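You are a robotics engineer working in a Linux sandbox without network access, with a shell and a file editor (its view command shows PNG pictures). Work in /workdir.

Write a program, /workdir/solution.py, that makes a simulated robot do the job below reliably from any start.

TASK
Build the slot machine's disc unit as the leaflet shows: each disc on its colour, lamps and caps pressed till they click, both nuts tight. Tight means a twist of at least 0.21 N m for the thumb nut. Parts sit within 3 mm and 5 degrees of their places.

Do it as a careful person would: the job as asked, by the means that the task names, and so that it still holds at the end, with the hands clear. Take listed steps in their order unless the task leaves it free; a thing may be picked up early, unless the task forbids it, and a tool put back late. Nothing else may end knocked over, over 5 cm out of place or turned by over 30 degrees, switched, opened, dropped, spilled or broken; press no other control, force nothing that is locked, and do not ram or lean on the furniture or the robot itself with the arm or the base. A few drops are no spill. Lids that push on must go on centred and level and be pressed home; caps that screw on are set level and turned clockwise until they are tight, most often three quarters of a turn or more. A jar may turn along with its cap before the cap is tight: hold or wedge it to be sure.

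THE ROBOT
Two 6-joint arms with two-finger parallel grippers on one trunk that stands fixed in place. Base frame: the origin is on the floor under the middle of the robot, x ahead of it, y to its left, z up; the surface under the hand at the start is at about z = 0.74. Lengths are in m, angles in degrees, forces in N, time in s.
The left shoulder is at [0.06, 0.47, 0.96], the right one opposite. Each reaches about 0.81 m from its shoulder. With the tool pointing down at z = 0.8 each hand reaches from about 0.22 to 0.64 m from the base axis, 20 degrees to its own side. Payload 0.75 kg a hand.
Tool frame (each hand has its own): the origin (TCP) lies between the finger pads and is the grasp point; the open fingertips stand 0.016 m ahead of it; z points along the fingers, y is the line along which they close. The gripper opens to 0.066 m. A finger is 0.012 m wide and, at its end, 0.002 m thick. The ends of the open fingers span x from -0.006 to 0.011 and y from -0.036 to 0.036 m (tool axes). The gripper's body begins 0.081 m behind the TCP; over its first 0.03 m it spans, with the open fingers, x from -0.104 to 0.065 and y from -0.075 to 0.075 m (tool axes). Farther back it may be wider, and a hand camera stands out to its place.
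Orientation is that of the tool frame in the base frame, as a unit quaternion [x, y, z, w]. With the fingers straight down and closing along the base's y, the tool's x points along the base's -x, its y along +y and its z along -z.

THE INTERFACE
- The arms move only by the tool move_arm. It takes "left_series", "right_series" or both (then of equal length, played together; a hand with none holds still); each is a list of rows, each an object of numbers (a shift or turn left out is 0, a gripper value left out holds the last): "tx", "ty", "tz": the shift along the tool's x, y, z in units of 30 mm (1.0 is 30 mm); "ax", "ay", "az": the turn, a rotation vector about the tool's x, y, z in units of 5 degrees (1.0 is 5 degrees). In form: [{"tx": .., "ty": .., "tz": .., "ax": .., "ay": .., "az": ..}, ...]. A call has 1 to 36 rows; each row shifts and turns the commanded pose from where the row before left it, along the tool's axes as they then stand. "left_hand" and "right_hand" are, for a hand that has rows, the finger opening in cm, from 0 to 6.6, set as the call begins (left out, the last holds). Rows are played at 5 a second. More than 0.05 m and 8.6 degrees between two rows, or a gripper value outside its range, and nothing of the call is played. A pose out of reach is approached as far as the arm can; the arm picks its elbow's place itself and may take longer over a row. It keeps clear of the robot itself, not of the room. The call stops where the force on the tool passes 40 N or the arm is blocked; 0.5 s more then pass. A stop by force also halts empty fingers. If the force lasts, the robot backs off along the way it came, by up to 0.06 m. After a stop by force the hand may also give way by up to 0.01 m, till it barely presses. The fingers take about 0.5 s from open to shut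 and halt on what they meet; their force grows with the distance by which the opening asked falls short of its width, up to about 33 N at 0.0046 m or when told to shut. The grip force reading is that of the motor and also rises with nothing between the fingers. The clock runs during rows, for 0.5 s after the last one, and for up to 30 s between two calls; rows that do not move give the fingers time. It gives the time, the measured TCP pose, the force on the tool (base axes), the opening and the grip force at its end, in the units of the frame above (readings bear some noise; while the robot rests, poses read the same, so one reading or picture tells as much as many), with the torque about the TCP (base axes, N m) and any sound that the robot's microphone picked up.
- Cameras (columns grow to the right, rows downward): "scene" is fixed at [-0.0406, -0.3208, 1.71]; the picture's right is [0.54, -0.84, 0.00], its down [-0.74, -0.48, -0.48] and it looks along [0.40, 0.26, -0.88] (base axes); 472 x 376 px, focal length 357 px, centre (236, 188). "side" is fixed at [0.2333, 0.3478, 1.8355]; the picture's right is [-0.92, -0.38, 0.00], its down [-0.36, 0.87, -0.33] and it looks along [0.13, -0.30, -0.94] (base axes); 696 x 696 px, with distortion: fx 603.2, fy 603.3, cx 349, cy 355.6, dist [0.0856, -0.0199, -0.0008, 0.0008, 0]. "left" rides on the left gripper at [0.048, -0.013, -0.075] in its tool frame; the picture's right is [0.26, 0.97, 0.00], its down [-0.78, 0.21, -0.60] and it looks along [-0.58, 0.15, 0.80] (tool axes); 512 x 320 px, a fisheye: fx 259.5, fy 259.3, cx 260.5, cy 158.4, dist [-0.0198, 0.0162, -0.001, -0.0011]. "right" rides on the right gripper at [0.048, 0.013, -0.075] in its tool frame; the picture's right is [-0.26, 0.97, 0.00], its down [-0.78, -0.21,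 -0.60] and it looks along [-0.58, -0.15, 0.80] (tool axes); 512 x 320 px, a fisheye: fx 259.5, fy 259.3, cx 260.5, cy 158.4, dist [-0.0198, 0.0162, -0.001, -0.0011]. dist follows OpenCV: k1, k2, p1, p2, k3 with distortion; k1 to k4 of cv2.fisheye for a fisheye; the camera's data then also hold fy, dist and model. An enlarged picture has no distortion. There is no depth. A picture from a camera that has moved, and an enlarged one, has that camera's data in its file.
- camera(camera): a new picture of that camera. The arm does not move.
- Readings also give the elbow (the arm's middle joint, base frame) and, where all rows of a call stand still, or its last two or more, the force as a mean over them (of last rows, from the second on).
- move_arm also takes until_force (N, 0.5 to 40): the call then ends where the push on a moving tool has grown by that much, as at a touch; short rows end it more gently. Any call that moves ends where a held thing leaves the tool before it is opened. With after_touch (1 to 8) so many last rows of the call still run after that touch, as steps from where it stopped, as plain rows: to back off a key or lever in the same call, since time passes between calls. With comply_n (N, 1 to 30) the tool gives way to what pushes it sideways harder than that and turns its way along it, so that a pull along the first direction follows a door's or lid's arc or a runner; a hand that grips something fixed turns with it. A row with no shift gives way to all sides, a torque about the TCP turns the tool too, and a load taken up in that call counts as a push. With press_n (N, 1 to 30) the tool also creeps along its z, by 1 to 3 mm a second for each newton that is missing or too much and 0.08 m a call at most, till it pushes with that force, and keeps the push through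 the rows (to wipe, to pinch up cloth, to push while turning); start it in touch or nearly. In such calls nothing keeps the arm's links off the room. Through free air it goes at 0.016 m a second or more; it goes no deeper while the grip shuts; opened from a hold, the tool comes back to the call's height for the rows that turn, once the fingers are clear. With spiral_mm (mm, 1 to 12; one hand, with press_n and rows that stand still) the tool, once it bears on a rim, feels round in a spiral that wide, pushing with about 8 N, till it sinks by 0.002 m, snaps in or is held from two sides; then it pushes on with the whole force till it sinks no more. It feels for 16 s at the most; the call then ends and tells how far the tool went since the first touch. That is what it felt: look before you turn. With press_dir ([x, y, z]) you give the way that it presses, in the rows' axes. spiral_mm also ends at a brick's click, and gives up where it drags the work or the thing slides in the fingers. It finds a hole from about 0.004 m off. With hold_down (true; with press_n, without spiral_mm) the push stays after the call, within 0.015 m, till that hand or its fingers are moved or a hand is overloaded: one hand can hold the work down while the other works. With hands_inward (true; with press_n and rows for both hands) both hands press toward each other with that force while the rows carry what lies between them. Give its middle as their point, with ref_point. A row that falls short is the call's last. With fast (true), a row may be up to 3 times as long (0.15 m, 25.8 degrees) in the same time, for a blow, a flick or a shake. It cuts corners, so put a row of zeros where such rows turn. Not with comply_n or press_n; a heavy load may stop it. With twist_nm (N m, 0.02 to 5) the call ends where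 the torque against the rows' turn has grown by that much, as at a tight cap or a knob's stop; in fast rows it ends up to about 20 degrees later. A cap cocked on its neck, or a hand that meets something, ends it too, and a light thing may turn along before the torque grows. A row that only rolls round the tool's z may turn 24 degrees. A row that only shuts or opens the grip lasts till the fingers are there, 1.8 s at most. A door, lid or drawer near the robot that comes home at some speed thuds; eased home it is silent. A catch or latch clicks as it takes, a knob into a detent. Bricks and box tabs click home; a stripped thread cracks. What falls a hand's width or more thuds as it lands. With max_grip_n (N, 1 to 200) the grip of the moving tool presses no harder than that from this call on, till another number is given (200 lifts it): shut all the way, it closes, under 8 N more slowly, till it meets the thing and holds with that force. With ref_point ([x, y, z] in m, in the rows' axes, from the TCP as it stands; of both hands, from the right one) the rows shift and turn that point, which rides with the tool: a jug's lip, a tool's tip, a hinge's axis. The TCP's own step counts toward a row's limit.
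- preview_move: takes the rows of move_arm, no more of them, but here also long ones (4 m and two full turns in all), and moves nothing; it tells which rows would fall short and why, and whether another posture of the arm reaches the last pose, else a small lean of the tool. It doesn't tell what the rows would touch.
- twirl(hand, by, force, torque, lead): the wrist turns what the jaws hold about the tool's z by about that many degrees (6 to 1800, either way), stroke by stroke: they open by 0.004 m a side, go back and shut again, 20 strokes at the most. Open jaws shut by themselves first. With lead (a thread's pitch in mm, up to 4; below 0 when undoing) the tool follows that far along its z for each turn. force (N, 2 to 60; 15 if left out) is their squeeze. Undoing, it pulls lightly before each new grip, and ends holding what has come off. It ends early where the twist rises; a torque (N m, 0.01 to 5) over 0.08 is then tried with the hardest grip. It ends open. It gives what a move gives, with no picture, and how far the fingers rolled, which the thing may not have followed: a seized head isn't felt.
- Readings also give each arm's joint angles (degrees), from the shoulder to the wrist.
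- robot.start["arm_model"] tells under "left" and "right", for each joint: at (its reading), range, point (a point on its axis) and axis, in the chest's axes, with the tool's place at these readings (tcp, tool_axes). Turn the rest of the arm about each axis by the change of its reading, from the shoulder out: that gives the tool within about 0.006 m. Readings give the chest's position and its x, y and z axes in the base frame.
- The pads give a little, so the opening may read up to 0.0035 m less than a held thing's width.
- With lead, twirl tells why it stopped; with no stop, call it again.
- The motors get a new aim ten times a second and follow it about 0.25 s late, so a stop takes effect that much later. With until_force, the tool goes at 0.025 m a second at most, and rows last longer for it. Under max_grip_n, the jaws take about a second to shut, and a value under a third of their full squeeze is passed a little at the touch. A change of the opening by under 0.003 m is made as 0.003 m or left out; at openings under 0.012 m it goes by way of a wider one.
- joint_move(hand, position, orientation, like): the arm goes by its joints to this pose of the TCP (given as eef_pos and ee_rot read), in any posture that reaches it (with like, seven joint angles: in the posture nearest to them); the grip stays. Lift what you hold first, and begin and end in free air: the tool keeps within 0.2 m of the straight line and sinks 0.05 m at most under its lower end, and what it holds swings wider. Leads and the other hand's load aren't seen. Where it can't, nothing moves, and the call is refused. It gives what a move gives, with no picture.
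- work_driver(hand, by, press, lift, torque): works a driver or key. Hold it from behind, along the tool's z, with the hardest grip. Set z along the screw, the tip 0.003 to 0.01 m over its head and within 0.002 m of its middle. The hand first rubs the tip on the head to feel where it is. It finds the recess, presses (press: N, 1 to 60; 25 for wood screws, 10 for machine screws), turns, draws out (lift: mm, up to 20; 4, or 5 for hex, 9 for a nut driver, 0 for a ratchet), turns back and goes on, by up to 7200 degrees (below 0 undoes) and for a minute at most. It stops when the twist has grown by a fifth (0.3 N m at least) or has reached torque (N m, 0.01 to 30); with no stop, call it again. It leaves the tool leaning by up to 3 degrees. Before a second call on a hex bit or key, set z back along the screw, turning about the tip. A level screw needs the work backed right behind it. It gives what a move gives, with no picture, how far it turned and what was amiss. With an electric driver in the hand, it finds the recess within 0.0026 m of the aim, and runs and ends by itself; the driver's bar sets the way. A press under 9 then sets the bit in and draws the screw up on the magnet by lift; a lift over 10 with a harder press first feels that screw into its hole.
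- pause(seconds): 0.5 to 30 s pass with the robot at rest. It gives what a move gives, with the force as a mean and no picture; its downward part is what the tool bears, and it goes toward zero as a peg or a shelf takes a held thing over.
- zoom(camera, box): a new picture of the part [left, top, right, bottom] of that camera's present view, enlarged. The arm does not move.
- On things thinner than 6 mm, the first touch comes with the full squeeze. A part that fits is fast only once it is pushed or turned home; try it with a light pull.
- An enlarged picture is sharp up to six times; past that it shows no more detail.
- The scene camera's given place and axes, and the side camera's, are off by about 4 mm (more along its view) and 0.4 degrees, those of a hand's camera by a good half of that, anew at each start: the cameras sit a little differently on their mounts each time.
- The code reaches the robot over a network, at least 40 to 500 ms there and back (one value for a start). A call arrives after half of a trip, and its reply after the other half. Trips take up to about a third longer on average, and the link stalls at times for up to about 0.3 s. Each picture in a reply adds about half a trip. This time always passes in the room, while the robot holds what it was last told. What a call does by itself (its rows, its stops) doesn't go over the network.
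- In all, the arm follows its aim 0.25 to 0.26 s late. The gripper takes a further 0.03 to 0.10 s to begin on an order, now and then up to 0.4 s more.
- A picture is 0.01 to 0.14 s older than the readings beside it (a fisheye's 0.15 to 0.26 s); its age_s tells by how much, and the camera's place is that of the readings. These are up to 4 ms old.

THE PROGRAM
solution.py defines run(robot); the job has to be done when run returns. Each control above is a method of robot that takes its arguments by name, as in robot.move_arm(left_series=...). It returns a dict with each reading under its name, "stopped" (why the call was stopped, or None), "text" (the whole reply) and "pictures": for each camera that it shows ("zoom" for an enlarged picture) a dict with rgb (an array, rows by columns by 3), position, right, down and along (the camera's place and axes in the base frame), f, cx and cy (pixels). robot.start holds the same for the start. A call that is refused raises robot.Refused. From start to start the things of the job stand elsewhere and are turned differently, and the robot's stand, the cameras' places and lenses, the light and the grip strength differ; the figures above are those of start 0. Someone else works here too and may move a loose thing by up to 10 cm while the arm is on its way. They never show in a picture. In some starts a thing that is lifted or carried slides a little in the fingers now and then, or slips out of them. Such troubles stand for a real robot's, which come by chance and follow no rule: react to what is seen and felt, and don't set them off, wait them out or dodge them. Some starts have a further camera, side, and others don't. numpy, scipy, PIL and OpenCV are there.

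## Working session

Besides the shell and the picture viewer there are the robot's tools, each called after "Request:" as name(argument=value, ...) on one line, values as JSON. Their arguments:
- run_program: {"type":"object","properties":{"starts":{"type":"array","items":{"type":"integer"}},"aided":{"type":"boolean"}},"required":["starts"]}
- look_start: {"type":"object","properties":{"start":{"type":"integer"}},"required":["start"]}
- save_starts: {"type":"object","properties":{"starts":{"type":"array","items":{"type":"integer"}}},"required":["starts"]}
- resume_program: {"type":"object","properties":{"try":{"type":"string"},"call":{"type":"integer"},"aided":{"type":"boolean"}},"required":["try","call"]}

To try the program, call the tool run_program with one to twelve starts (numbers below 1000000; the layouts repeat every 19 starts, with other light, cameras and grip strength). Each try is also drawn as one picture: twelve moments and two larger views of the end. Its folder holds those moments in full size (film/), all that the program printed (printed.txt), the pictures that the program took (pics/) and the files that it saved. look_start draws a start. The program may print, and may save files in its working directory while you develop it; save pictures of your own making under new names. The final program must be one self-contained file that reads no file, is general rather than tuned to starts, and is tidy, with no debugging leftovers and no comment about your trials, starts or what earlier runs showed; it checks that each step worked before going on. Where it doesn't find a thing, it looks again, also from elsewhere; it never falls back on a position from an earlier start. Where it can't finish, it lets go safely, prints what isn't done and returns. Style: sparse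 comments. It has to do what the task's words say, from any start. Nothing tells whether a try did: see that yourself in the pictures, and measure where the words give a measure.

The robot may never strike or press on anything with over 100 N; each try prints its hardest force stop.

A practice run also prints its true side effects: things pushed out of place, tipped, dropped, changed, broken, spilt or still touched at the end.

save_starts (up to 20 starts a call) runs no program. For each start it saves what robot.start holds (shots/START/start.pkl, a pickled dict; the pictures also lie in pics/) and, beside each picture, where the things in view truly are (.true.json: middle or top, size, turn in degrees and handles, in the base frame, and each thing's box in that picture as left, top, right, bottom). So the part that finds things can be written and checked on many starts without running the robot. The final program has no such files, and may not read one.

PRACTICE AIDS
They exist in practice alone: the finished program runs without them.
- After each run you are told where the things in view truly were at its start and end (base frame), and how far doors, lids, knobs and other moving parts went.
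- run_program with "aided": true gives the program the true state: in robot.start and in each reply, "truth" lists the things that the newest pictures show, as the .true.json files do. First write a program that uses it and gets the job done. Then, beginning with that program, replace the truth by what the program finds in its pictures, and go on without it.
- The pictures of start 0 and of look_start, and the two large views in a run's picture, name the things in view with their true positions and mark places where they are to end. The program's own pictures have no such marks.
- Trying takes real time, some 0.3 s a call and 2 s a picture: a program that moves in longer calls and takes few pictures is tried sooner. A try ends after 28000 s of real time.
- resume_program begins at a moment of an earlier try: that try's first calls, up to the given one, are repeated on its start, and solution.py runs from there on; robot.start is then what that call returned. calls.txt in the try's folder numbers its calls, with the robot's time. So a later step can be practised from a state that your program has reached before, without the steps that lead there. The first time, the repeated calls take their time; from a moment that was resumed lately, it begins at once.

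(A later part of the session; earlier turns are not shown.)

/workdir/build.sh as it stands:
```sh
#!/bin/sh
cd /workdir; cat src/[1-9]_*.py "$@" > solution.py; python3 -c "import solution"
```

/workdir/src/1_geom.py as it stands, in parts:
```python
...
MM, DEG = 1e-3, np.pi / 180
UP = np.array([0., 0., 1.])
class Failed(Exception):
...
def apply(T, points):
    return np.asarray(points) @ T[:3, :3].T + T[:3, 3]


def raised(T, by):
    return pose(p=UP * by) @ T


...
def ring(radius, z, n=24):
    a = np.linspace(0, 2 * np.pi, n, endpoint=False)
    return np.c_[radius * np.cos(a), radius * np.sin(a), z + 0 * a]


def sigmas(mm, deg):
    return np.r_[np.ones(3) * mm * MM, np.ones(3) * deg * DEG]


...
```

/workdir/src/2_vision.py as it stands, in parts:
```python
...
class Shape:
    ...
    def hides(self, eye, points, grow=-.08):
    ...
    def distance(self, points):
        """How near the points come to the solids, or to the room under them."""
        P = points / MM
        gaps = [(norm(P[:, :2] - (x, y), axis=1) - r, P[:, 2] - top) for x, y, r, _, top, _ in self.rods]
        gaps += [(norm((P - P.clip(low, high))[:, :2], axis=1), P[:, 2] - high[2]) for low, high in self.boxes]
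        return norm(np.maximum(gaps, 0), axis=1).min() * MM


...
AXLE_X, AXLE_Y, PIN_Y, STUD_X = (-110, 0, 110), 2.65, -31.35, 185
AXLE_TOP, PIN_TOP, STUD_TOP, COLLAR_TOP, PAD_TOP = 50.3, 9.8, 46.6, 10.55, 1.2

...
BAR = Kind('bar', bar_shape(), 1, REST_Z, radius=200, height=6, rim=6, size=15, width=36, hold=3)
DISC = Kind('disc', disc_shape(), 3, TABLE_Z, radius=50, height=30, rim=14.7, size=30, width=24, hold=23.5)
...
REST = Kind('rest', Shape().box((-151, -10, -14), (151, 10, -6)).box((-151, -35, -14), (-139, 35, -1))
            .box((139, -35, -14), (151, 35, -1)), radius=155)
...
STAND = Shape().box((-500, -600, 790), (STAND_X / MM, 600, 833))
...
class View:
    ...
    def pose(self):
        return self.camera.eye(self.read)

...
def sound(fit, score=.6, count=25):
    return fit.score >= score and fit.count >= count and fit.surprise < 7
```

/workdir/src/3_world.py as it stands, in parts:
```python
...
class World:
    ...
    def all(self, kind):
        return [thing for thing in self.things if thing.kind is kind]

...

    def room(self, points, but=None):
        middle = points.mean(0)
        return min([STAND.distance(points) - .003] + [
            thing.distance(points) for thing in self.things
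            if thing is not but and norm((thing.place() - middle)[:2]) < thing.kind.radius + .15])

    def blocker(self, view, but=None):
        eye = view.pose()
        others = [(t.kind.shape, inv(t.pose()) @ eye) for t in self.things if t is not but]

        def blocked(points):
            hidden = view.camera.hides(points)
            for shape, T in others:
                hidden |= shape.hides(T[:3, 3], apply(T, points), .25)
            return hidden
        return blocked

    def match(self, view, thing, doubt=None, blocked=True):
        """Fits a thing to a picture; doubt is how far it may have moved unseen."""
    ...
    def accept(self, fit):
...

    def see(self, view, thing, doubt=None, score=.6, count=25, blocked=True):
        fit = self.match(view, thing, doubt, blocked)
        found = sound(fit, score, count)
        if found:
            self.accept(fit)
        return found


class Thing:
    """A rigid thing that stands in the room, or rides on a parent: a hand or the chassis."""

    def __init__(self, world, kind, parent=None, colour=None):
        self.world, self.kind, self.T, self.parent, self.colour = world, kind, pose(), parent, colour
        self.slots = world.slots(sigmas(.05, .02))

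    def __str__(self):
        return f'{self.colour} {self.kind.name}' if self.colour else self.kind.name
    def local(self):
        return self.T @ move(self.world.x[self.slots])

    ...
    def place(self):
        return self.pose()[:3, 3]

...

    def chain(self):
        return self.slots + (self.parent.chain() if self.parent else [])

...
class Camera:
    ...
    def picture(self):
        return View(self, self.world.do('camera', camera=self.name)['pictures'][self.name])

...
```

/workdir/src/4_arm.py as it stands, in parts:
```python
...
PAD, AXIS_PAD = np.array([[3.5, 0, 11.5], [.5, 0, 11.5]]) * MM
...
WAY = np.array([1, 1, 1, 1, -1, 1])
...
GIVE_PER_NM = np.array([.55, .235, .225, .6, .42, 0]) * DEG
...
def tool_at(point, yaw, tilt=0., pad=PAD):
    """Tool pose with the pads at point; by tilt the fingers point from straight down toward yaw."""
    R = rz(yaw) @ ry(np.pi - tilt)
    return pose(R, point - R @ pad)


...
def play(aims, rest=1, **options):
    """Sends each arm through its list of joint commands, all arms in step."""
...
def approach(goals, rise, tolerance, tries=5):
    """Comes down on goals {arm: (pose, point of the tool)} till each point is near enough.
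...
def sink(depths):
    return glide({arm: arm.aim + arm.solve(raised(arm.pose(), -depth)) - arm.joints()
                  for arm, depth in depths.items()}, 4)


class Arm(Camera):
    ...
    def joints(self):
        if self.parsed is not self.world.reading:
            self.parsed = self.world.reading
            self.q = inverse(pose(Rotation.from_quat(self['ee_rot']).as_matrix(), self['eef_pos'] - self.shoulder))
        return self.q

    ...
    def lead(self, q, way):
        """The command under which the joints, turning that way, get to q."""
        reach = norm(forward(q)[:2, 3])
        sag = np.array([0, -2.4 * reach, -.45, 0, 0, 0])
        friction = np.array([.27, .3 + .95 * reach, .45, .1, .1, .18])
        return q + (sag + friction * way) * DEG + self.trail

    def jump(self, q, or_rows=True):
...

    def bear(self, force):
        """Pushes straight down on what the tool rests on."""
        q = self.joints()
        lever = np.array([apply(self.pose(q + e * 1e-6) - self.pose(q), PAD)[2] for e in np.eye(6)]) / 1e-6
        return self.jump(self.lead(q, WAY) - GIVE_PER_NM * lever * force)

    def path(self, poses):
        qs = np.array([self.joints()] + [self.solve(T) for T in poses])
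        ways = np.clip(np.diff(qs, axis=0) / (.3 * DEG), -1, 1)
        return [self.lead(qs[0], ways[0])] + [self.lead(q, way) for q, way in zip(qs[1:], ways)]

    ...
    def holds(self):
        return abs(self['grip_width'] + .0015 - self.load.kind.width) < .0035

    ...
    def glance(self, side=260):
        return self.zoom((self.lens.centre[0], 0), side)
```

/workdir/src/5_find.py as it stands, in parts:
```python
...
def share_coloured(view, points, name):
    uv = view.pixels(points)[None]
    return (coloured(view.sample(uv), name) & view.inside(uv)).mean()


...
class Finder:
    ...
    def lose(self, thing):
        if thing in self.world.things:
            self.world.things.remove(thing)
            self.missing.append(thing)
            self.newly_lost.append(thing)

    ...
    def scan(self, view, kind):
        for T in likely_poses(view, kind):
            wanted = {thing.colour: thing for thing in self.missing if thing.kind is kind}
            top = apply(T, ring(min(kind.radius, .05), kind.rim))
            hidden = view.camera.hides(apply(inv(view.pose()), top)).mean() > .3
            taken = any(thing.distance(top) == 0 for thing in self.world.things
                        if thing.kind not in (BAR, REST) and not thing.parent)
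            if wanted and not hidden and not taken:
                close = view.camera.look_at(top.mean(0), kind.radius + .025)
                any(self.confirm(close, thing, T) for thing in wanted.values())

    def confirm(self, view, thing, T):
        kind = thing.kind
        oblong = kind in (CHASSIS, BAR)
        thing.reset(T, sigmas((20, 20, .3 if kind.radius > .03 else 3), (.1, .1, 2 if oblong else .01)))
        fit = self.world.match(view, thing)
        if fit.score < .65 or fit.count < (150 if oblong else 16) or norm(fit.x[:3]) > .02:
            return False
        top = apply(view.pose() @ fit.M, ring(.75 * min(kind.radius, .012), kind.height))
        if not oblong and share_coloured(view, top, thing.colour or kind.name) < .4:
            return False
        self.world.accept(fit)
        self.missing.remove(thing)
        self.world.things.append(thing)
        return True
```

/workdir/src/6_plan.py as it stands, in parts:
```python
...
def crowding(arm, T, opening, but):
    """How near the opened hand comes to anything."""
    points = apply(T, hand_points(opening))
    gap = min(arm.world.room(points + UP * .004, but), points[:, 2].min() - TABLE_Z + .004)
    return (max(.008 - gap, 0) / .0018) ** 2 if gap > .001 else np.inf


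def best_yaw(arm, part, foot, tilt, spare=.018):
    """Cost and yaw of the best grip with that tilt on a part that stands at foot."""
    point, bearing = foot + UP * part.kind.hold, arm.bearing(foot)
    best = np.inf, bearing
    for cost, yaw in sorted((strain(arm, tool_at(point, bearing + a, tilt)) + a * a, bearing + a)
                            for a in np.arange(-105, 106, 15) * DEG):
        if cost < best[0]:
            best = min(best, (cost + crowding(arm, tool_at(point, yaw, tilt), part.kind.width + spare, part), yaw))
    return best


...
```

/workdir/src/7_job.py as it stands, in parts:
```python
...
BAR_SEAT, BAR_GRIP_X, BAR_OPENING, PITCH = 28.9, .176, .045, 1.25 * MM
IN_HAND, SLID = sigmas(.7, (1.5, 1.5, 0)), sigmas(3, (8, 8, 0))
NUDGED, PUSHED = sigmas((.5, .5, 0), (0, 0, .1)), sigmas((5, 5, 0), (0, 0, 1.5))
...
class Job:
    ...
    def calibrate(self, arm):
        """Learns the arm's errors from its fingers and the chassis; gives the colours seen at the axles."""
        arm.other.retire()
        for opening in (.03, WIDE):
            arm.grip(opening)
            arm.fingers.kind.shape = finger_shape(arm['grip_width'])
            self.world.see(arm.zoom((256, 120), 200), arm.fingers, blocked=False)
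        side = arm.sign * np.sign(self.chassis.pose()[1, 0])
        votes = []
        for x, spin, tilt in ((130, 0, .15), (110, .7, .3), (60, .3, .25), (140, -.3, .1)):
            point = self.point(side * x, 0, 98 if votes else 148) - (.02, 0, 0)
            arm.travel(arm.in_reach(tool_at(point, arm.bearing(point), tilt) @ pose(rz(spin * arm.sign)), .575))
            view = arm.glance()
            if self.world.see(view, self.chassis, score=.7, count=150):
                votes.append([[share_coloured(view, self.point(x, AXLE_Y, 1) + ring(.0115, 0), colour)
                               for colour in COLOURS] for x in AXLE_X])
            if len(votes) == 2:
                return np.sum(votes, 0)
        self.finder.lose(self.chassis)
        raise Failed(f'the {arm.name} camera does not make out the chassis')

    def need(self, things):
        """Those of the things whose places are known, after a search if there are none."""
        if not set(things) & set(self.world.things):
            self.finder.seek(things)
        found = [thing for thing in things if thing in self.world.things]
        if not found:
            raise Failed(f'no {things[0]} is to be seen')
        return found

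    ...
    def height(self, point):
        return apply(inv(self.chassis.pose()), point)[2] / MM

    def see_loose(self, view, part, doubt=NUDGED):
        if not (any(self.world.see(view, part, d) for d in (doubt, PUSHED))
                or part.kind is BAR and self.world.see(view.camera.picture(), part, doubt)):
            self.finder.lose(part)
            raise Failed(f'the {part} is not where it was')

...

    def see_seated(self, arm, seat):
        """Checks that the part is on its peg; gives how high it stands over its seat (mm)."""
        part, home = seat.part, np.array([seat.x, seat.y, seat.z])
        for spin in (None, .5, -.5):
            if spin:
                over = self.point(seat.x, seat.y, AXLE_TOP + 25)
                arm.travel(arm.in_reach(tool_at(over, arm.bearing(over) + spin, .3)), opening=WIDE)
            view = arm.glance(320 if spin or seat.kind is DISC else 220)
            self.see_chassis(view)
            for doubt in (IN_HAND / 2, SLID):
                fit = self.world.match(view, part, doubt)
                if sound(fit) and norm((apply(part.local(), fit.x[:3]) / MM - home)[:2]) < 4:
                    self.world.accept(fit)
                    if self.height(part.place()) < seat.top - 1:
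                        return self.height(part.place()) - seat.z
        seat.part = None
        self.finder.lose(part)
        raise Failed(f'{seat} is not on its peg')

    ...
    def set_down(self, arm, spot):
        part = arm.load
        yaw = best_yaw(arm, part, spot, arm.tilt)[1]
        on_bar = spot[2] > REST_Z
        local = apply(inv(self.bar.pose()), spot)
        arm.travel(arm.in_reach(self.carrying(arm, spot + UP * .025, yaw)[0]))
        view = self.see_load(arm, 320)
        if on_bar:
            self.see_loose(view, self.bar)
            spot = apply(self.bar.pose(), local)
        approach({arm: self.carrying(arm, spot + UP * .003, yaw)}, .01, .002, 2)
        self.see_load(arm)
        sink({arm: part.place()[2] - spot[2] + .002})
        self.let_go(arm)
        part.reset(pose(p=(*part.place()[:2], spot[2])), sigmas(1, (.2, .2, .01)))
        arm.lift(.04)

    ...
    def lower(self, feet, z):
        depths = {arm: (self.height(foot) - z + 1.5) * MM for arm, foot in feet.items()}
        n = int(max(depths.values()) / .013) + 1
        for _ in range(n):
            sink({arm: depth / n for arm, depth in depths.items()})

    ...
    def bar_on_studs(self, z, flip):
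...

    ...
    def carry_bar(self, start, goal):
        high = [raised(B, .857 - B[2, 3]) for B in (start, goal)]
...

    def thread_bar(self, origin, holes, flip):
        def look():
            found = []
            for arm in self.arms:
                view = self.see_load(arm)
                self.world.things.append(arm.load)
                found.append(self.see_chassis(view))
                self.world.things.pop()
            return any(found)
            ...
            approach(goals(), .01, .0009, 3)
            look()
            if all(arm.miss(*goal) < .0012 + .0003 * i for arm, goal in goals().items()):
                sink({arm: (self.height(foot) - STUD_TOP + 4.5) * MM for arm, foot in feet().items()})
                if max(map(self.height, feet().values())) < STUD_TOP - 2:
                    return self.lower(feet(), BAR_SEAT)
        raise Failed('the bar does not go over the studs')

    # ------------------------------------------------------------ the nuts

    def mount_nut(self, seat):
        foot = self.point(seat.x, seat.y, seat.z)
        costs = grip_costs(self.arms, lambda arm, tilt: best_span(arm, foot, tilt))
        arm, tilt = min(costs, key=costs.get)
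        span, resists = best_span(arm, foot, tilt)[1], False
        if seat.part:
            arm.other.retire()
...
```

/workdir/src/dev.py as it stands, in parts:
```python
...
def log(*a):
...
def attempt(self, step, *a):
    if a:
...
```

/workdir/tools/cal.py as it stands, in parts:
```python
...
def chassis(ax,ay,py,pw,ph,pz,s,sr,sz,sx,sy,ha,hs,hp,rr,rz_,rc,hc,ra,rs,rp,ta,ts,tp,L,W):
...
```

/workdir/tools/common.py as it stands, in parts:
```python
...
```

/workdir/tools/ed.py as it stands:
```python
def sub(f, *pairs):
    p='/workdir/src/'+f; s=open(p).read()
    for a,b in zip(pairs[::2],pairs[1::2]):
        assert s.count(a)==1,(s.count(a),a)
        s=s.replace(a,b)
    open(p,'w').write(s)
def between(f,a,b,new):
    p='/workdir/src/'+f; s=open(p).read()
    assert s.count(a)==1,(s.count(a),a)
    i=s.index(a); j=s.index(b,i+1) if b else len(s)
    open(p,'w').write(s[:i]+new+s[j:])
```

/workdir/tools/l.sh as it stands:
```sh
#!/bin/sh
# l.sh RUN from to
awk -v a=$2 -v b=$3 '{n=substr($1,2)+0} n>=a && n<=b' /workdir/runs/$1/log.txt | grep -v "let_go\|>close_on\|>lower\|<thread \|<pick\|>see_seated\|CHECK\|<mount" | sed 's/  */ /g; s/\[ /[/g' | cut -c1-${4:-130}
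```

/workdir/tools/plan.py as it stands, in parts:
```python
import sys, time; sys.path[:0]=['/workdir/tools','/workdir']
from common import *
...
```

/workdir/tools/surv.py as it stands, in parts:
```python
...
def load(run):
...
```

View /tmp/v.png

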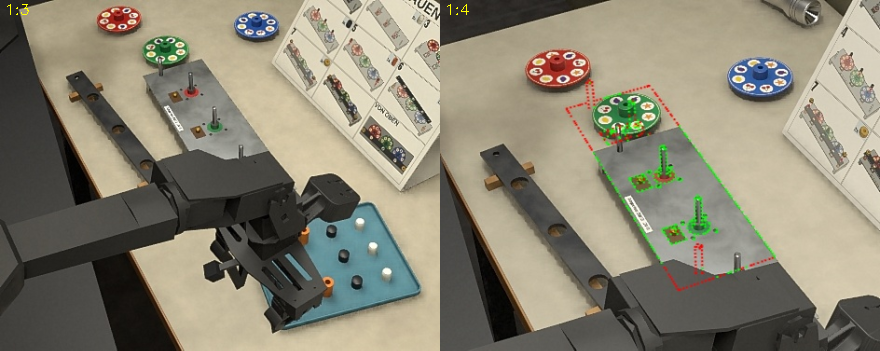

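```bash
cd /workdir/tools && cp -r ../src /tmp/src_024 && cat > /tmp/e1.py <<'EOF'
import sys; sys.path.insert(0,'/workdir/tools')
from ed import *
sub('2_vision.py', """    return fit.score >= score and fit.count >= count and fit.surprise < 7
""", """    return fit.score >= score and fit.count >= count * (.6 if fit.score > .85 else 1) and fit.surprise < 7
""")
between('3_world.py', "    def room(self, points, but=None):", "    def blocker(", '''    def near(self, point, but):
        return [thing for thing in self.things
                if thing is not but and norm((thing.place() - point)[:2]) < thing.kind.radius + .15]

    def room(self, points, but=None):
        return min([STAND.distance(points) - .003] + [thing.distance(points) for thing in self.near(points[0], but)])

''')
between('3_world.py', "    def see(self, view, thing,", "class Thing:", '''    def see(self, view, thing, *doubts, score=.6, count=25, blocked=True):
        """Whether the thing is found, with one doubt after another; None if too little of it is in view."""
        for doubt in doubts or [None]:
            fit = self.match(view, thing, doubt, blocked)
            if sound(fit, score, count):
                self.accept(fit)
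                return True
            if fit.total < count or sound(fit, score, 0):
                return None
        return False


''')
sub('3_world.py', """    def chain(self):
        return self.slots + (""", """    def hides(self, eye, points):
        back = inv(self.pose())
        return self.kind.shape.hides(apply(back, eye), apply(back, points), 1)

    def chain(self):
        return self.slots + (""")
sub('3_world.py', "self.near(points[0], but)", "self.near(points.mean(0), but)")
sub('3_world.py', """        return min([STAND.distance(points) - .003] + [thing.distance(points) for thing in self.near(points.mean(0), but)])
""", """        gaps = [thing.distance(points) for thing in self.near(points.mean(0), but)]
        return min(gaps + [STAND.distance(points) - .003])
""")
sub('6_plan.py', '''def best_yaw(''', '''def blindness(arm, T, part, foot):
    """How much of the part other things hide from the hand's camera."""
    eye, rim = apply(T, arm.seat[:3, 3]), foot + ring(part.kind.radius, part.kind.rim, 12)
    return 10 * sum(thing.hides(eye, rim).mean() for thing in arm.world.near(foot, part))


def best_yaw(''', """            best = min(best, (cost + crowding(arm, tool_at(point, yaw, tilt), part.kind.width + spare, part), yaw))
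""", """            T = tool_at(point, yaw, tilt)
            cost += crowding(arm, T, part.kind.width + spare, part) + blindness(arm, T, part, foot)
            best = min(best, (cost, yaw))
""")
sub('5_find.py', """            taken = any(thing.distance(top) == 0 for thing in self.world.things
                        if thing.kind not in (BAR, REST) and not thing.parent)
            if wanted and not hidden and not taken:
""", """            if wanted and not hidden and not self.taken(T, kind):
""", """    def confirm(self, view, thing, T):
""", """    def taken(self, T, kind):
        return any(thing.distance(T[None, :3, 3]) < .7 * min(kind.radius, .02) for thing in self.world.things
                   if thing.kind not in (BAR, REST) and not thing.parent)

    def confirm(self, view, thing, T):
""", """        top = apply(view.pose() @ fit.M, ring(.75 * min(kind.radius, .012), kind.height))
        if not oblong and share_coloured(view, top, thing.colour or kind.name) < .4:
""", """        T = view.pose() @ fit.M
        top = apply(T, ring(.75 * min(kind.radius, .012), kind.height))
        if self.taken(T, kind) or not oblong and share_coloured(view, top, thing.colour or kind.name) < .4:
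""")
sub('7_job.py', """            if self.world.see(view, self.chassis, score=.7, count=150):
""", """            if any(self.see_shifted(view, shift) for shift in (0, -110, 110)):
""", """    def need(self, things):""", '''    def see_shifted(self, view, shift):
        """From afar, a half-hidden chassis fits about as well one axle farther along."""
        before = self.chassis.T
        self.chassis.T = before @ pose(p=(shift * MM, 0, 0))
        found = self.world.see(view, self.chassis, score=.78, count=150)
        if not found:
            self.chassis.T = before
        return found

    def need(self, things):''')
between('7_job.py', "    def see_loose(", "    def see_seated(", '''    def see_loose(self, view, part, doubt=NUDGED, may_hide=False):
        found = self.world.see(view, part, doubt, PUSHED)
        if not found and part.kind is BAR:
            found = self.world.see(view.camera.picture(), part, doubt)
        if not (found or found is None and may_hide):
            self.finder.lose(part)
            raise Failed(f'the {part} is not where it was')

    def see_load(self, arm, side=None):
        part = arm.load
        view = arm.glance(side or {DISC: 320, BAR: 260}.get(part.kind, 220))
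        spin = sigmas(0, (0, 0, part.kind is BAR))
        if not arm.holds() or self.world.see(view, part, IN_HAND + spin, SLID + spin) is False:
            raise Failed(f'the {part} has slipped')
        return view

    def see_chassis(self, view):
        """Fits the chassis and the large parts on it; false if none of them is found."""
        see = self.world.see
        found = [see(view, self.chassis, NUDGED, score=.55) or see(view, self.chassis, PUSHED, score=.75, count=80)]
        for part in self.world.all(DISC) + self.world.all(BAR):
            if part.parent is self.chassis:
                found.append(see(view, part, sigmas(.15, (.2, .2, 0)) if part.kind is DISC else None, count=50))
        return any(found)

''')
sub('7_job.py', """            self.see_loose(view, self.bar)
            spot = apply""", """            self.see_loose(view, self.bar, may_hide=True)
            spot = apply""")
between('7_job.py', "    def thread_bar(self", "    # ------------------------------------------------------------ the nuts", '''    def see_held_bar(self):
        found = []
        for arm in self.arms:
            view = self.see_load(arm)
            self.world.things.append(arm.load)
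            found.append(self.see_chassis(view))
            self.world.things.pop()
        return any(found)

    def thread_bar(self, origin, holes, flip):
        def feet():
            return {arm: apply(arm.load.pose(), hole) for arm, hole in holes.items()}

        def goals():
            return {arm: (self.bar_on_studs(STUD_TOP + 2.5, flip) @ inv(arm.load.local()),
                          apply(arm.load.local(), hole)) for arm, hole in holes.items()}

        def gets_to(z):
            for arm, foot in feet().items():
                sink({arm: (self.height(foot) - z) * MM})
            return max(map(self.height, feet().values())) < z + 2

        def ease(by):
            """Slides the holes toward the middle of the studs, on whose shoulders they have caught."""
            self.see_held_bar()
            aims = {}
            for arm, hole in holes.items():
                miss = apply(self.bar_on_studs(0, flip) - arm.load.pose(), hole) * (1, 1, 0)
                aims[arm] = arm.path([pose(p=miss / max(norm(miss), MM) * by - UP * .002) @ arm.pose()])
            play(aims)
            return max(map(self.height, feet().values())) < STUD_SHOULDER - 1

        if not all(arm.holds() for arm in self.arms):
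            raise Failed('the fingers missed the bar')
        self.carry_bar(origin, self.bar_on_studs(66, flip))
        if not self.see_held_bar():
            self.finder.lose(self.chassis)
            raise Failed('the chassis is not where it was')
        for i in range(6):
            for arm in self.arms:
                arm.jump(arm.aim)
            approach(goals(), .01, .0007, 3)
            self.see_held_bar()
            if all(arm.miss(*goal) < .001 + .0003 * i for arm, goal in goals().items()):
                if gets_to(STUD_TOP - 4) and gets_to(STUD_SHOULDER + 2.5) and (
                        gets_to(STUD_SHOULDER - 3) or any(ease(by * MM) for by in (2, 3, 4, 2, 3, 4))):
                    return self.lower(feet(), BAR_SEAT)
                play({arm: arm.path([raised(arm.pose(), (STUD_TOP + 6 - self.height(foot)) * MM)])
                      for arm, foot in feet().items()})
        raise Failed('the bar does not go over the studs')

''')
sub('2_vision.py', "AXLE_TOP, PIN_TOP, STUD_TOP, COLLAR_TOP, PAD_TOP = 50.3, 9.8, 46.6, 10.55, 1.2",
    "AXLE_TOP, PIN_TOP, STUD_TOP, STUD_SHOULDER, COLLAR_TOP, PAD_TOP = 50.3, 9.8, 46.6, 35, 10.55, 1.2")
EOF
python3 /tmp/e1.py && cd .. && cat tools/resume.py tools/plan.py && grep -n "CHECK seat 11" runs/024_start14/log.txt runs/024_start15/log.txt
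```

```text
# resume.py RUN:seat[:call] ... ; picks by the robot's time
import sys,pickle,base64
out={}
for a in sys.argv[1:]:
    run,i,*c=a.split(':'); i=int(i)
    n,b=pickle.load(open(f'/workdir/runs/{run}/checks.pkl','rb'))[i]
    if c: n=int(c[0])
    t=float([l for l in open(f'/workdir/runs/{run}/calls.txt') if l.split()[0]==str(n)][0].split()[1])
    out[t]=(i,n,base64.b64encode(b)); print(run,'call',n,t)
open('/tmp/resume.py','w').write(f'\nRESUME = {out!r}\n')
import sys, time; sys.path[:0]=['/workdir/tools','/workdir']
from common import *
import solution as S
from solution import *
class Fake:
    class Refused(Exception): pass
    def __init__(s, start): s.start = start
NAMES={'disc chassis':CHASSIS,'window bar':BAR,'fruit disc':DISC,'lamp':LAMP,'hub cap':CAP,'spacer':SPACER,'thumb nut':NUT}
def make(s):
    job=Job(Fake(start(s)))
    for t in truth(s):
        k=NAMES.get(t['name'])
        if not k: continue
        th=[m for m in job.finder.missing if m.kind is k][0]
        th.reset(pose(rz(t['yaw']*DEG),(*t['centre'][:2],k.ground)),sigmas(1,.1))
        job.finder.missing.remove(th); job.world.things.append(th)
    job.rest.reset(job.bar.pose(),sigmas(1,.1)); job.world.things.append(job.rest)
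    for seat,c in zip(job.seats[3:6],COLOURS): seat.colour=c
    return job
if __name__=='__main__':
  for s in map(int,sys.argv[1:]):
    job=make(s); out=[]
    if job.finder.missing: print(s,'missing',*map(str,job.finder.missing))
    def pick(arm,part,tilt):
        out.append('%s%+.0f(%.0f)'%(arm.name[0],tilt/DEG,best_yaw(arm,part,part.place(),tilt)[0])); arm.load=part; arm.tilt=tilt
        if part.place()[2]<REST_Z: job.vacated.append(part.place())
    def set_down(arm,spot):
        out.append('>%.2f,%.2f,%.0f>'%(spot[0],spot[1],spot[2]*1e3-740)); arm.load.reset(pose(p=spot),sigmas(1,.1)); arm.load=None
    job.pick,job.set_down=pick,set_down
    t0=time.process_time(); worst=0
    for seat in job.seats:
        t1=time.process_time()
        out.append(' |'+seat.kind.name[:2]+' ')
        try:
            if seat.kind is BAR:
                bar=job.bar; flip=np.pi*(bar.pose()[:3,0]@job.chassis.pose()[:3,0]<0)
                if apply(bar.pose(),[(.185,0,0),(-.185,0,0)])[:,0].min()<STAND_X+.052:
                    for arm in job.arms:
                        c,G=job.bar_grip(arm,0,[bar.pose()],24); out.append('shift%s[%.0f,%.0f](%.0f)'%(arm.name[0],G[0,2]/DEG,G[1,2]/DEG,c))
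                    bar.reset(bar.pose()@pose(p=(0,.024*np.sign(bar.pose()[0,1]),0)),sigmas(1,.1))
                for arm in job.arms:
                    c,G=job.bar_grip(arm,BAR_GRIP_X,(bar.pose(),job.bar_on_studs(BAR_SEAT,flip)),15); out.append('%s[%.0f,%.0f](%.0f)'%(arm.name[0],G[0,2]/DEG,G[1,2]/DEG,c))
                bar.reset(inv(job.chassis.pose())@job.bar_on_studs(BAR_SEAT,flip),sigmas(1,.1),job.chassis)
            else:
                arm=job.fetch(seat); seat.part=arm.load; arm.load=None
                foot=job.point(seat.x,seat.y,seat.z)
                out.append('(%.0f)'%(best_span(arm,foot,arm.tilt) if seat.kind is NUT else best_yaw(arm,seat.part,foot,arm.tilt,.012))[0])
                seat.part.reset(pose(p=np.array([seat.x,seat.y,seat.z])*MM),sigmas(1,.1),job.chassis)
        except Exception as e: out.append('FAIL '+repr(e))
        worst=max(worst,time.process_time()-t1)
    print(s,'cpu %.1f/%.1f'%(time.process_time()-t0,worst),''.join(out))
runs/024_start14/log.txt:464:#496 t549  CHECK seat 11 call 496
runs/024_start15/log.txt:390:#430 t512  CHECK seat 11 call 430
```

```bash
cd /workdir && python3 tools/resume.py 024_start14:11 && cat > /tmp/x.py <<'EOF'

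OFF = [np.zeros(3)]
_bos = Job.bar_on_studs
Job.bar_on_studs = lambda self, z, flip: pose(p=OFF[0] * MM * (z == STUD_TOP + 2.5)) @ _bos(self, z, flip)
_shb = Job.see_held_bar
def shb(self):
    r = _shb(self)
    log('HOLES', *[apply(inv(self.chassis.pose()) @ arm.load.pose(), (arm.sign * np.sign(arm.load.pose()[1, 0]) * .185, 0, 0)) * 1e3 - (arm.sign * np.sign(self.chassis.pose()[1, 0]) * 185, PIN_Y, 0) for arm in self.arms], *[arm['force'] for arm in self.arms])
    return r
Job.see_held_bar = shb
def resumed(job, i):
    for off in ((0, 0, 0), (1.4, 0, 0), (0, 1.4, 0), (-1.4, 0, 0), (0, -1.4, 0)):
        OFF[0] = np.array(off); log('OFFSET', off)
        job.attempt(job.mount, job.seats[i])
EOF
./build.sh src/dev.py /tmp/resume.py /tmp/x.py && (python3 tools/plan.py 8 10 2>&1 | cut -c1-420)
```

```text
024_start14 call 496 549.3
#0 8 cpu 11.2/2.2  |la r+35(4)(5) |la r+0(0)>0.34,-0.10,20>l+30(2)(4) |la r+0(0)>0.35,-0.02,20>l+20(1)(4) |di l+35(4)(3) |di l+20(2)(1) |di l+20(1)(1) |ca r+20(2)(2) |ca r+45(6)(11) |ca r+0(0)>0.35,-0.02,20>l+10(0)(1) |sp r+10(1)(2) |sp r+0(0)>0.35,-0.02,20>l+15(1)(3) |ba l[0,12](4)r[-10,3](1) |nu r+0(0)(11) |nu r+10(3)>0.39,-0.01,0>l+15(1)(27)
#0 10 cpu 5.7/2.6  |la r+15(2)(1) |la r+0(0)(0) |la r+0(0)(0) |di l+15(3)(1) |di l+35(4)(4) |di l+25(2)>0.25,-0.11,20>r+0(0)(0) |ca r+20(3)(1) |ca r+0(0)(0) |ca r-5(0)(0) |sp r+30(3)(5) |sp r-5(0)(2) |ba l[0,0](0)r[-0,-3](0) |nu r-5(0)>0.30,-0.03,0>l+0(1)(5) |nu r-5(2)(7)
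```

Request:
resume_program(try="024_start14", call=496, aided=true)

```text
start 14: the program ran to its end; ended at 853 s after 324 calls; force stops 0; side effects: none; picture: runs/025_start14/film.png
truly, at the start (base frame, m): disc chassis middle [0.361, 0.062, 0.781], turned -84.0 degrees; fruit disc middle [0.426, 0.504, 0.755], turned 99.0 degrees; fruit disc middle [0.25, 0.411, 0.755], turned 24.0 degrees; fruit disc middle [0.514, 0.381, 0.755], turned 6.0 degrees; window bar middle [0.22, 0.116, 0.757], turned -90.0 degrees; spacer middle [0.361, -0.283, 0.758], turned -50.0 degrees; spacer middle [0.427, -0.363, 0.758], turned -50.0 degrees; lamp middle [0.437, -0.219, 0.753], turned -50.0 degrees; hub cap middle [0.399, -0.251, 0.752], turned -50.0 degrees; lamp middle [0.471, -0.259, 0.753], turned -50.0 degrees; hub cap middle [0.432, -0.291, 0.752], turned -50.0 degrees; lamp middle [0.504, -0.299, 0.753], turned -50.0 degrees; hub cap middle [0.466, -0.331, 0.752], turned -50.0 degrees; thumb nut middle [0.322, -0.315, 0.751], turned -50.0 degrees; thumb nut middle [0.389, -0.395, 0.751], turned -50.0 degrees; wooden rest middle [0.22, 0.116, 0.747], turned -90.0 degrees
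truly, at the end (base frame, m): disc chassis middle [0.361, 0.062, 0.781], turned -84.0 degrees; fruit disc middle [0.352, 0.172, 0.798], turned 49.0 degrees; fruit disc middle [0.364, 0.062, 0.798], turned -57.0 degrees; fruit disc middle [0.375, -0.047, 0.798], turned 6.0 degrees; window bar middle [0.33, 0.059, 0.804], turned -84.0 degrees; spacer middle [0.349, -0.125, 0.787], turned -32.0 degrees; spacer middle [0.312, 0.242, 0.787], turned 19.0 degrees; lamp middle [0.342, -0.051, 0.783], turned -42.0 degrees; hub cap middle [0.375, -0.047, 0.822], turned -29.0 degrees; lamp middle [0.33, 0.059, 0.783], turned 13.0 degrees; hub cap middle [0.353, 0.172, 0.822], turned 43.0 degrees; lamp middle [0.319, 0.168, 0.783], turned 47.0 degrees; hub cap middle [0.364, 0.062, 0.822], turned 35.0 degrees; thumb nut middle [0.322, -0.315, 0.751], turned -50.0 degrees; thumb nut middle [0.389, -0.395, 0.751], turned -50.0 degrees; wooden rest middle [0.22, 0.116, 0.747], turned -90.0 degrees
```

```bash
cd /workdir; sh tools/l.sh 025_start14 0 9999 150 | grep "OFFSET\|HOLES\|<lower\|Trouble\|approach.*\] \[\|ODD"
```

```text
#496 t0 OFFSET (0, 0, 0)
#534 t603 HOLES [0. -0.6 65.8] [0.2 -2.9 65.6] [-0.6 -0.4 2.5] [0.8 1.8 1.8]
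#542 t613 approach 2 True [0.1 -0.2 -0.1] [0.3 -0.5 -0.2]
#544 t613 HOLES [-0.2 0. 49.2] [0.5 0.4 49. ] [0.5 -1.7 2.8] [1.5 1.8 1.7]
#551 t620 <lower l w35.6 g27 F[-1. 0.4 6.3] Mz0.01 h28.4 r w35.6 g27 F[1.5 -1.1 7. ] Mz-0.08 h28.6
#558 t626 OFFSET (1.4, 0, 0)
#582 t647 HOLES [1.1 1.3 67.4] [1.1 -0.7 66.4] [0.5 -1.3 3.1] [1.3 1.7 1.6]
#587 t654 approach 1 True [0.4 -0.4 -0.2] [-0.2 -0.5 -0.6]
#589 t654 HOLES [0.5 1.8 49.1] [0.6 1. 48.4] [0.1 -2.1 2. ] [1.1 1.1 0.1]
#597 t659 HOLES [-0.1 1. 35.2] [0.1 0.8 35.3] [-1.2 0.4 12.2] [0.1 -0.4 6.7]
#600 t661 HOLES [-0.2 1.2 35.2] [0.1 0.8 35.3] [1.7 0. 5.1] [1.7 1.2 4.2]
#603 t662 HOLES [-0.3 1.2 35.3] [0.1 0.8 35.3] [3. -0.2 3.4] [3.4 3.6 0.8]
#606 t664 HOLES [-0.3 1.2 35.4] [0.1 0.8 35.3] [2.6 0.1 4.3] [5. 4.7 1.1]
#609 t666 HOLES [-0.2 1.2 35.4] [0.1 0.8 35.3] [2.1 0.1 3.5] [3.7 2.2 5.6]
#612 t668 HOLES [-0.2 1.2 35.4] [0.1 0.8 35.2] [1.9 -0.3 3.1] [5.1 5.4 4. ]
#619 t676 approach 1 True [0.3 0. 0.1] [0.2 0.2 -1.2]
#621 t676 HOLES [-0.6 1.7 49.1] [-0.2 1.7 47.7] [0.5 -0.9 2.6] [2.5 1. 1.7]
#629 t681 HOLES [-0.9 1.1 35.1] [-0.5 0.8 35.2] [-0.8 0.8 11.6] [-0.9 -1.7 10. ]
#632 t683 HOLES [-0.9 1.3 35.1] [-0.5 0.8 35.2] [-1.5 3.1 7.7] [2.8 3.1 -2.2]
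#635 t685 HOLES [0. -0.5 33.3] [0.6 -0.2 34.1] [-1.3 1.5 2.7] [6.3 6.6 -1.9]
#637 t688 <lower l w35.6 g27 F[-5.1 4.4 6.9] Mz-0.10 h28.4 r w35.6 g27 F[-4.8 -5.6 4.7] Mz-0.28 h28.0
#644 t694 OFFSET (0, 1.4, 0)
#665 t713 HOLES [0.5 0.2 66.4] [0.7 0.3 66.3] [0.4 -1.6 1.5] [1.1 2.1 2.1]
#673 t724 approach 2 True [0. -0.4 0.7] [0.7 -0.3 0.5]
#675 t724 HOLES [-0.7 0.2 49.9] [-0.5 0.9 49.8] [-0.9 -0.6 2.6] [1.9 1.4 2.2]
#680 t730 approach 1 True [-0.3 -0.3 -0.6] [0.3 -0.4 -0.2]
#682 t730 HOLES [-1.5 -0.2 48.5] [-1.1 0.3 49. ] [-0.1 -0.6 3.3] [0.7 0.3 1.2]
#690 t735 HOLES [-1.3 0.1 35.2] [-0.8 -0.3 35.1] [-1.5 1.3 10.2] [0.7 -1.8 9. ]
#692 t738 <lower l w35.6 g28 F[-4.5 4. 9.4] Mz-0.03 h28.6 r w35.3 g27 F[0.8 1.1 2.8] Mz-0.13 h31.6
#699 t745 OFFSET (-1.4, 0, 0)
#726 t769 HOLES [-1.5 0.1 66.6] [-1.1 0.5 67.7] [0.7 -0.2 1.7] [-0.3 0.3 1.5]
#734 t779 approach 2 True [0.5 -0.1 0.2] [0. -0.6 -0.6]
#736 t779 HOLES [0.2 -0.7 49.5] [0.5 -1.4 48.6] [0.9 -0.5 1.3] [0.5 0.5 2.5]
#744 t784 HOLES [0.2 -0.5 33.4] [0.7 -1.1 35.2] [0.6 -1.4 1.4] [-2.3 -4.6 8.9]
#746 t788 <lower l w35.6 g27 F[-4. 3. 8.7] Mz0.11 h28.2 r w35.6 g27 F[-3.7 -5.3 3.2] Mz-0.19 h28.5
#753 t794 OFFSET (0, -1.4, 0)
#777 t815 HOLES [-1.1 -0.4 65.9] [-1. 0.2 64.5] [0.1 -1.9 1.1] [-2.2 -1.3 1.3]
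#785 t826 approach 2 True [0. -0.3 0.1] [0. -0.1 -0.2]
#787 t826 HOLES [1.4 -0.2 49.6] [1.6 0.1 49.5] [0.5 -1.5 1.9] [1.4 1.2 1.5]
#795 t835 approach 1 True [0.2 0.2 -0.7] [0.1 -0.2 -0.3]
#797 t835 HOLES [1.2 -0.1 48.7] [1.5 -0. 48.8] [-0.2 0. 3. ] [2.2 0.4 1.1]
#805 t840 HOLES [0.7 0.7 35.3] [1.2 -0. 35. ] [-0.9 0.5 8.9] [0.8 -1.2 8. ]
#808 t842 HOLES [0.6 0.7 35.1] [1.1 0.7 35. ] [3.5 -3.5 4.8] [-6.8 -9.4 5.7]
#811 t844 HOLES [0.4 0.8 35.1] [1. 0.7 35. ] [4.2 -3.3 1.8] [-2.6 -4.4 5.5]
#813 t847 <lower l w35.6 g27 F[0.3 1.5 2.7] Mz0.06 h32.9 r w35.6 g27 F[-3.5 -7.6 5. ] Mz0.03 h28.8
```

```bash
cd /workdir && cat > /tmp/e1.py <<'EOF'
import sys; sys.path.insert(0,'/workdir/tools')
from ed import *
between('4_arm.py', "    def bear(self, force):", "    def path(", '''    def pushing(self, force):
        """What a command needs in addition, for the tool to push straight down."""
        q = self.joints()
        lever = np.array([apply(self.pose(q + e * 1e-6) - self.pose(q), PAD)[2] for e in np.eye(6)]) / 1e-6
        return -GIVE_PER_NM * lever * force

    def bear(self, force):
        return self.jump(self.lead(self.joints(), WAY) + self.pushing(force))

''')
sub('7_job.py', """                aims[arm] = arm.path([pose(p=miss / max(norm(miss), MM) * by - UP * .002) @ arm.pose()])
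            play(aims)
""", """                aims[arm] = arm.path([pose(p=miss / max(norm(miss), MM) * by) @ arm.pose()]) + arm.pushing(2.5)
            play(aims)
            for arm in self.arms:
                arm.bear(4.5)
""", "for by in (2, 3, 4, 2, 3, 4)", "for by in (2, 3, 3, 4, 5)")
EOF
python3 /tmp/e1.py && sed -i 's/for off in ((0, 0, 0), /for off in (/' /tmp/x.py && ./build.sh src/dev.py /tmp/resume.py /tmp/x.py
```

```text
(no output)
```

Request:
resume_program(try="024_start14", call=496, aided=true)

```text
start 14: the program ran to its end; ended at 880 s after 323 calls; force stops 0; side effects: none; picture: runs/026_start14/film.png
truly, at the start (base frame, m): disc chassis middle [0.361, 0.062, 0.781], turned -84.0 degrees; fruit disc middle [0.426, 0.504, 0.755], turned 99.0 degrees; fruit disc middle [0.25, 0.411, 0.755], turned 24.0 degrees; fruit disc middle [0.514, 0.381, 0.755], turned 6.0 degrees; window bar middle [0.22, 0.116, 0.757], turned -90.0 degrees; spacer middle [0.361, -0.283, 0.758], turned -50.0 degrees; spacer middle [0.427, -0.363, 0.758], turned -50.0 degrees; lamp middle [0.437, -0.219, 0.753], turned -50.0 degrees; hub cap middle [0.399, -0.251, 0.752], turned -50.0 degrees; lamp middle [0.471, -0.259, 0.753], turned -50.0 degrees; hub cap middle [0.432, -0.291, 0.752], turned -50.0 degrees; lamp middle [0.504, -0.299, 0.753], turned -50.0 degrees; hub cap middle [0.466, -0.331, 0.752], turned -50.0 degrees; thumb nut middle [0.322, -0.315, 0.751], turned -50.0 degrees; thumb nut middle [0.389, -0.395, 0.751], turned -50.0 degrees; wooden rest middle [0.22, 0.116, 0.747], turned -90.0 degrees
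truly, at the end (base frame, m): disc chassis middle [0.361, 0.062, 0.781], turned -84.0 degrees; fruit disc middle [0.352, 0.172, 0.798], turned 49.0 degrees; fruit disc middle [0.364, 0.062, 0.798], turned -57.0 degrees; fruit disc middle [0.375, -0.047, 0.798], turned 6.0 degrees; window bar middle [0.33, 0.059, 0.804], turned -84.0 degrees; spacer middle [0.35, -0.125, 0.787], turned -32.0 degrees; spacer middle [0.311, 0.242, 0.787], turned 19.0 degrees; lamp middle [0.342, -0.051, 0.783], turned -42.0 degrees; hub cap middle [0.375, -0.047, 0.822], turned -29.0 degrees; lamp middle [0.33, 0.059, 0.783], turned 13.0 degrees; hub cap middle [0.353, 0.172, 0.822], turned 43.0 degrees; lamp middle [0.319, 0.168, 0.783], turned 47.0 degrees; hub cap middle [0.364, 0.062, 0.822], turned 35.0 degrees; thumb nut middle [0.322, -0.315, 0.751], turned -50.0 degrees; thumb nut middle [0.389, -0.395, 0.751], turned -50.0 degrees; wooden rest middle [0.221, 0.116, 0.747], turned -90.0 degrees
```

```bash
cd /workdir; sh tools/l.sh 026_start14 0 9999 150 | grep "OFFSET\|HOLES.* 3[0-9]\.\|<lower\|Trouble\|bear\|ODD"
```

```text
#496 t0 OFFSET (1.4, 0, 0)
#578 t645 HOLES [-0.6 1.2 32.4] [-0.2 0.7 35.3] [0.6 1.5 0.9] [0.2 -1.3 7.8]
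#580 t648 bear 4 [1.6 -2.3 2. ] [-0.1 -0.1 -1.5]
#581 t648 bear 4 [3. 2.3 3.1] [-0.2 0.2 -2.1]
#582 t650 <lower l w35.6 g27 F[0.9 -1.1 4.7] Mz0.13 h30.8 r w35.6 g27 F[1.1 0.7 6.8] Mz-0.05 h28.5
#589 t656 OFFSET (0, 1.4, 0)
#631 t695 HOLES [-1.1 0.2 35.3] [-0.7 0.1 35.1] [-0.2 0.6 7.6] [-1.7 -5.3 11.7]
#633 t697 bear 4 [0.1 -2.3 3.8] [-0.1 -0.4 -2.1]
#634 t698 bear 4 [-0.9 -2.8 2.2] [-1.3 0.6 -2.8]
#635 t700 <lower l w35.6 g27 F[-0.1 -0.7 5.9] Mz0.04 h28.7 r w35.6 g27 F[0.4 -0.1 3.9] Mz-0.31 h28.2
#642 t706 OFFSET (-1.4, 0, 0)
#697 t757 HOLES [-0.7 -0.7 35.2] [-0.5 -1.2 35.3] [-2.3 2.3 12.8] [0.2 -1.9 7.4]
#699 t760 bear 4 [1.8 -1. 2.4] [-0.7 -0. -1.8]
#700 t761 bear 4 [3.7 1.5 3.1] [-0.5 0.5 -2.3]
#701 t762 <lower l w35.6 g28 F[-0.3 -0.1 4.6] Mz0.10 h28.9 r w35.3 g27 F[0.8 -0.7 6.3] Mz0.08 h29.2
#708 t768 OFFSET (0, -1.4, 0)
#808 t869 HOLES [0.6 1.2 35.4] [1.2 0.2 32.4] [-1.3 1.3 10.3] [0.9 -0.1 3.7]
#810 t872 bear 4 [0.8 -2. 2.6] [0. 0.2 -0.7]
#811 t873 bear 4 [2.9 2.6 10.6] [-0.4 -0.1 -1.4]
#812 t874 <lower l w35.6 g27 F[0.3 -1.1 8.5] Mz0.04 h27.9 r w35.3 g27 F[-1.4 -1.2 9.9] Mz-0.20 h29.6
```

```bash
cd /workdir && ./build.sh src/dev.py
```

```text
(no output)
```

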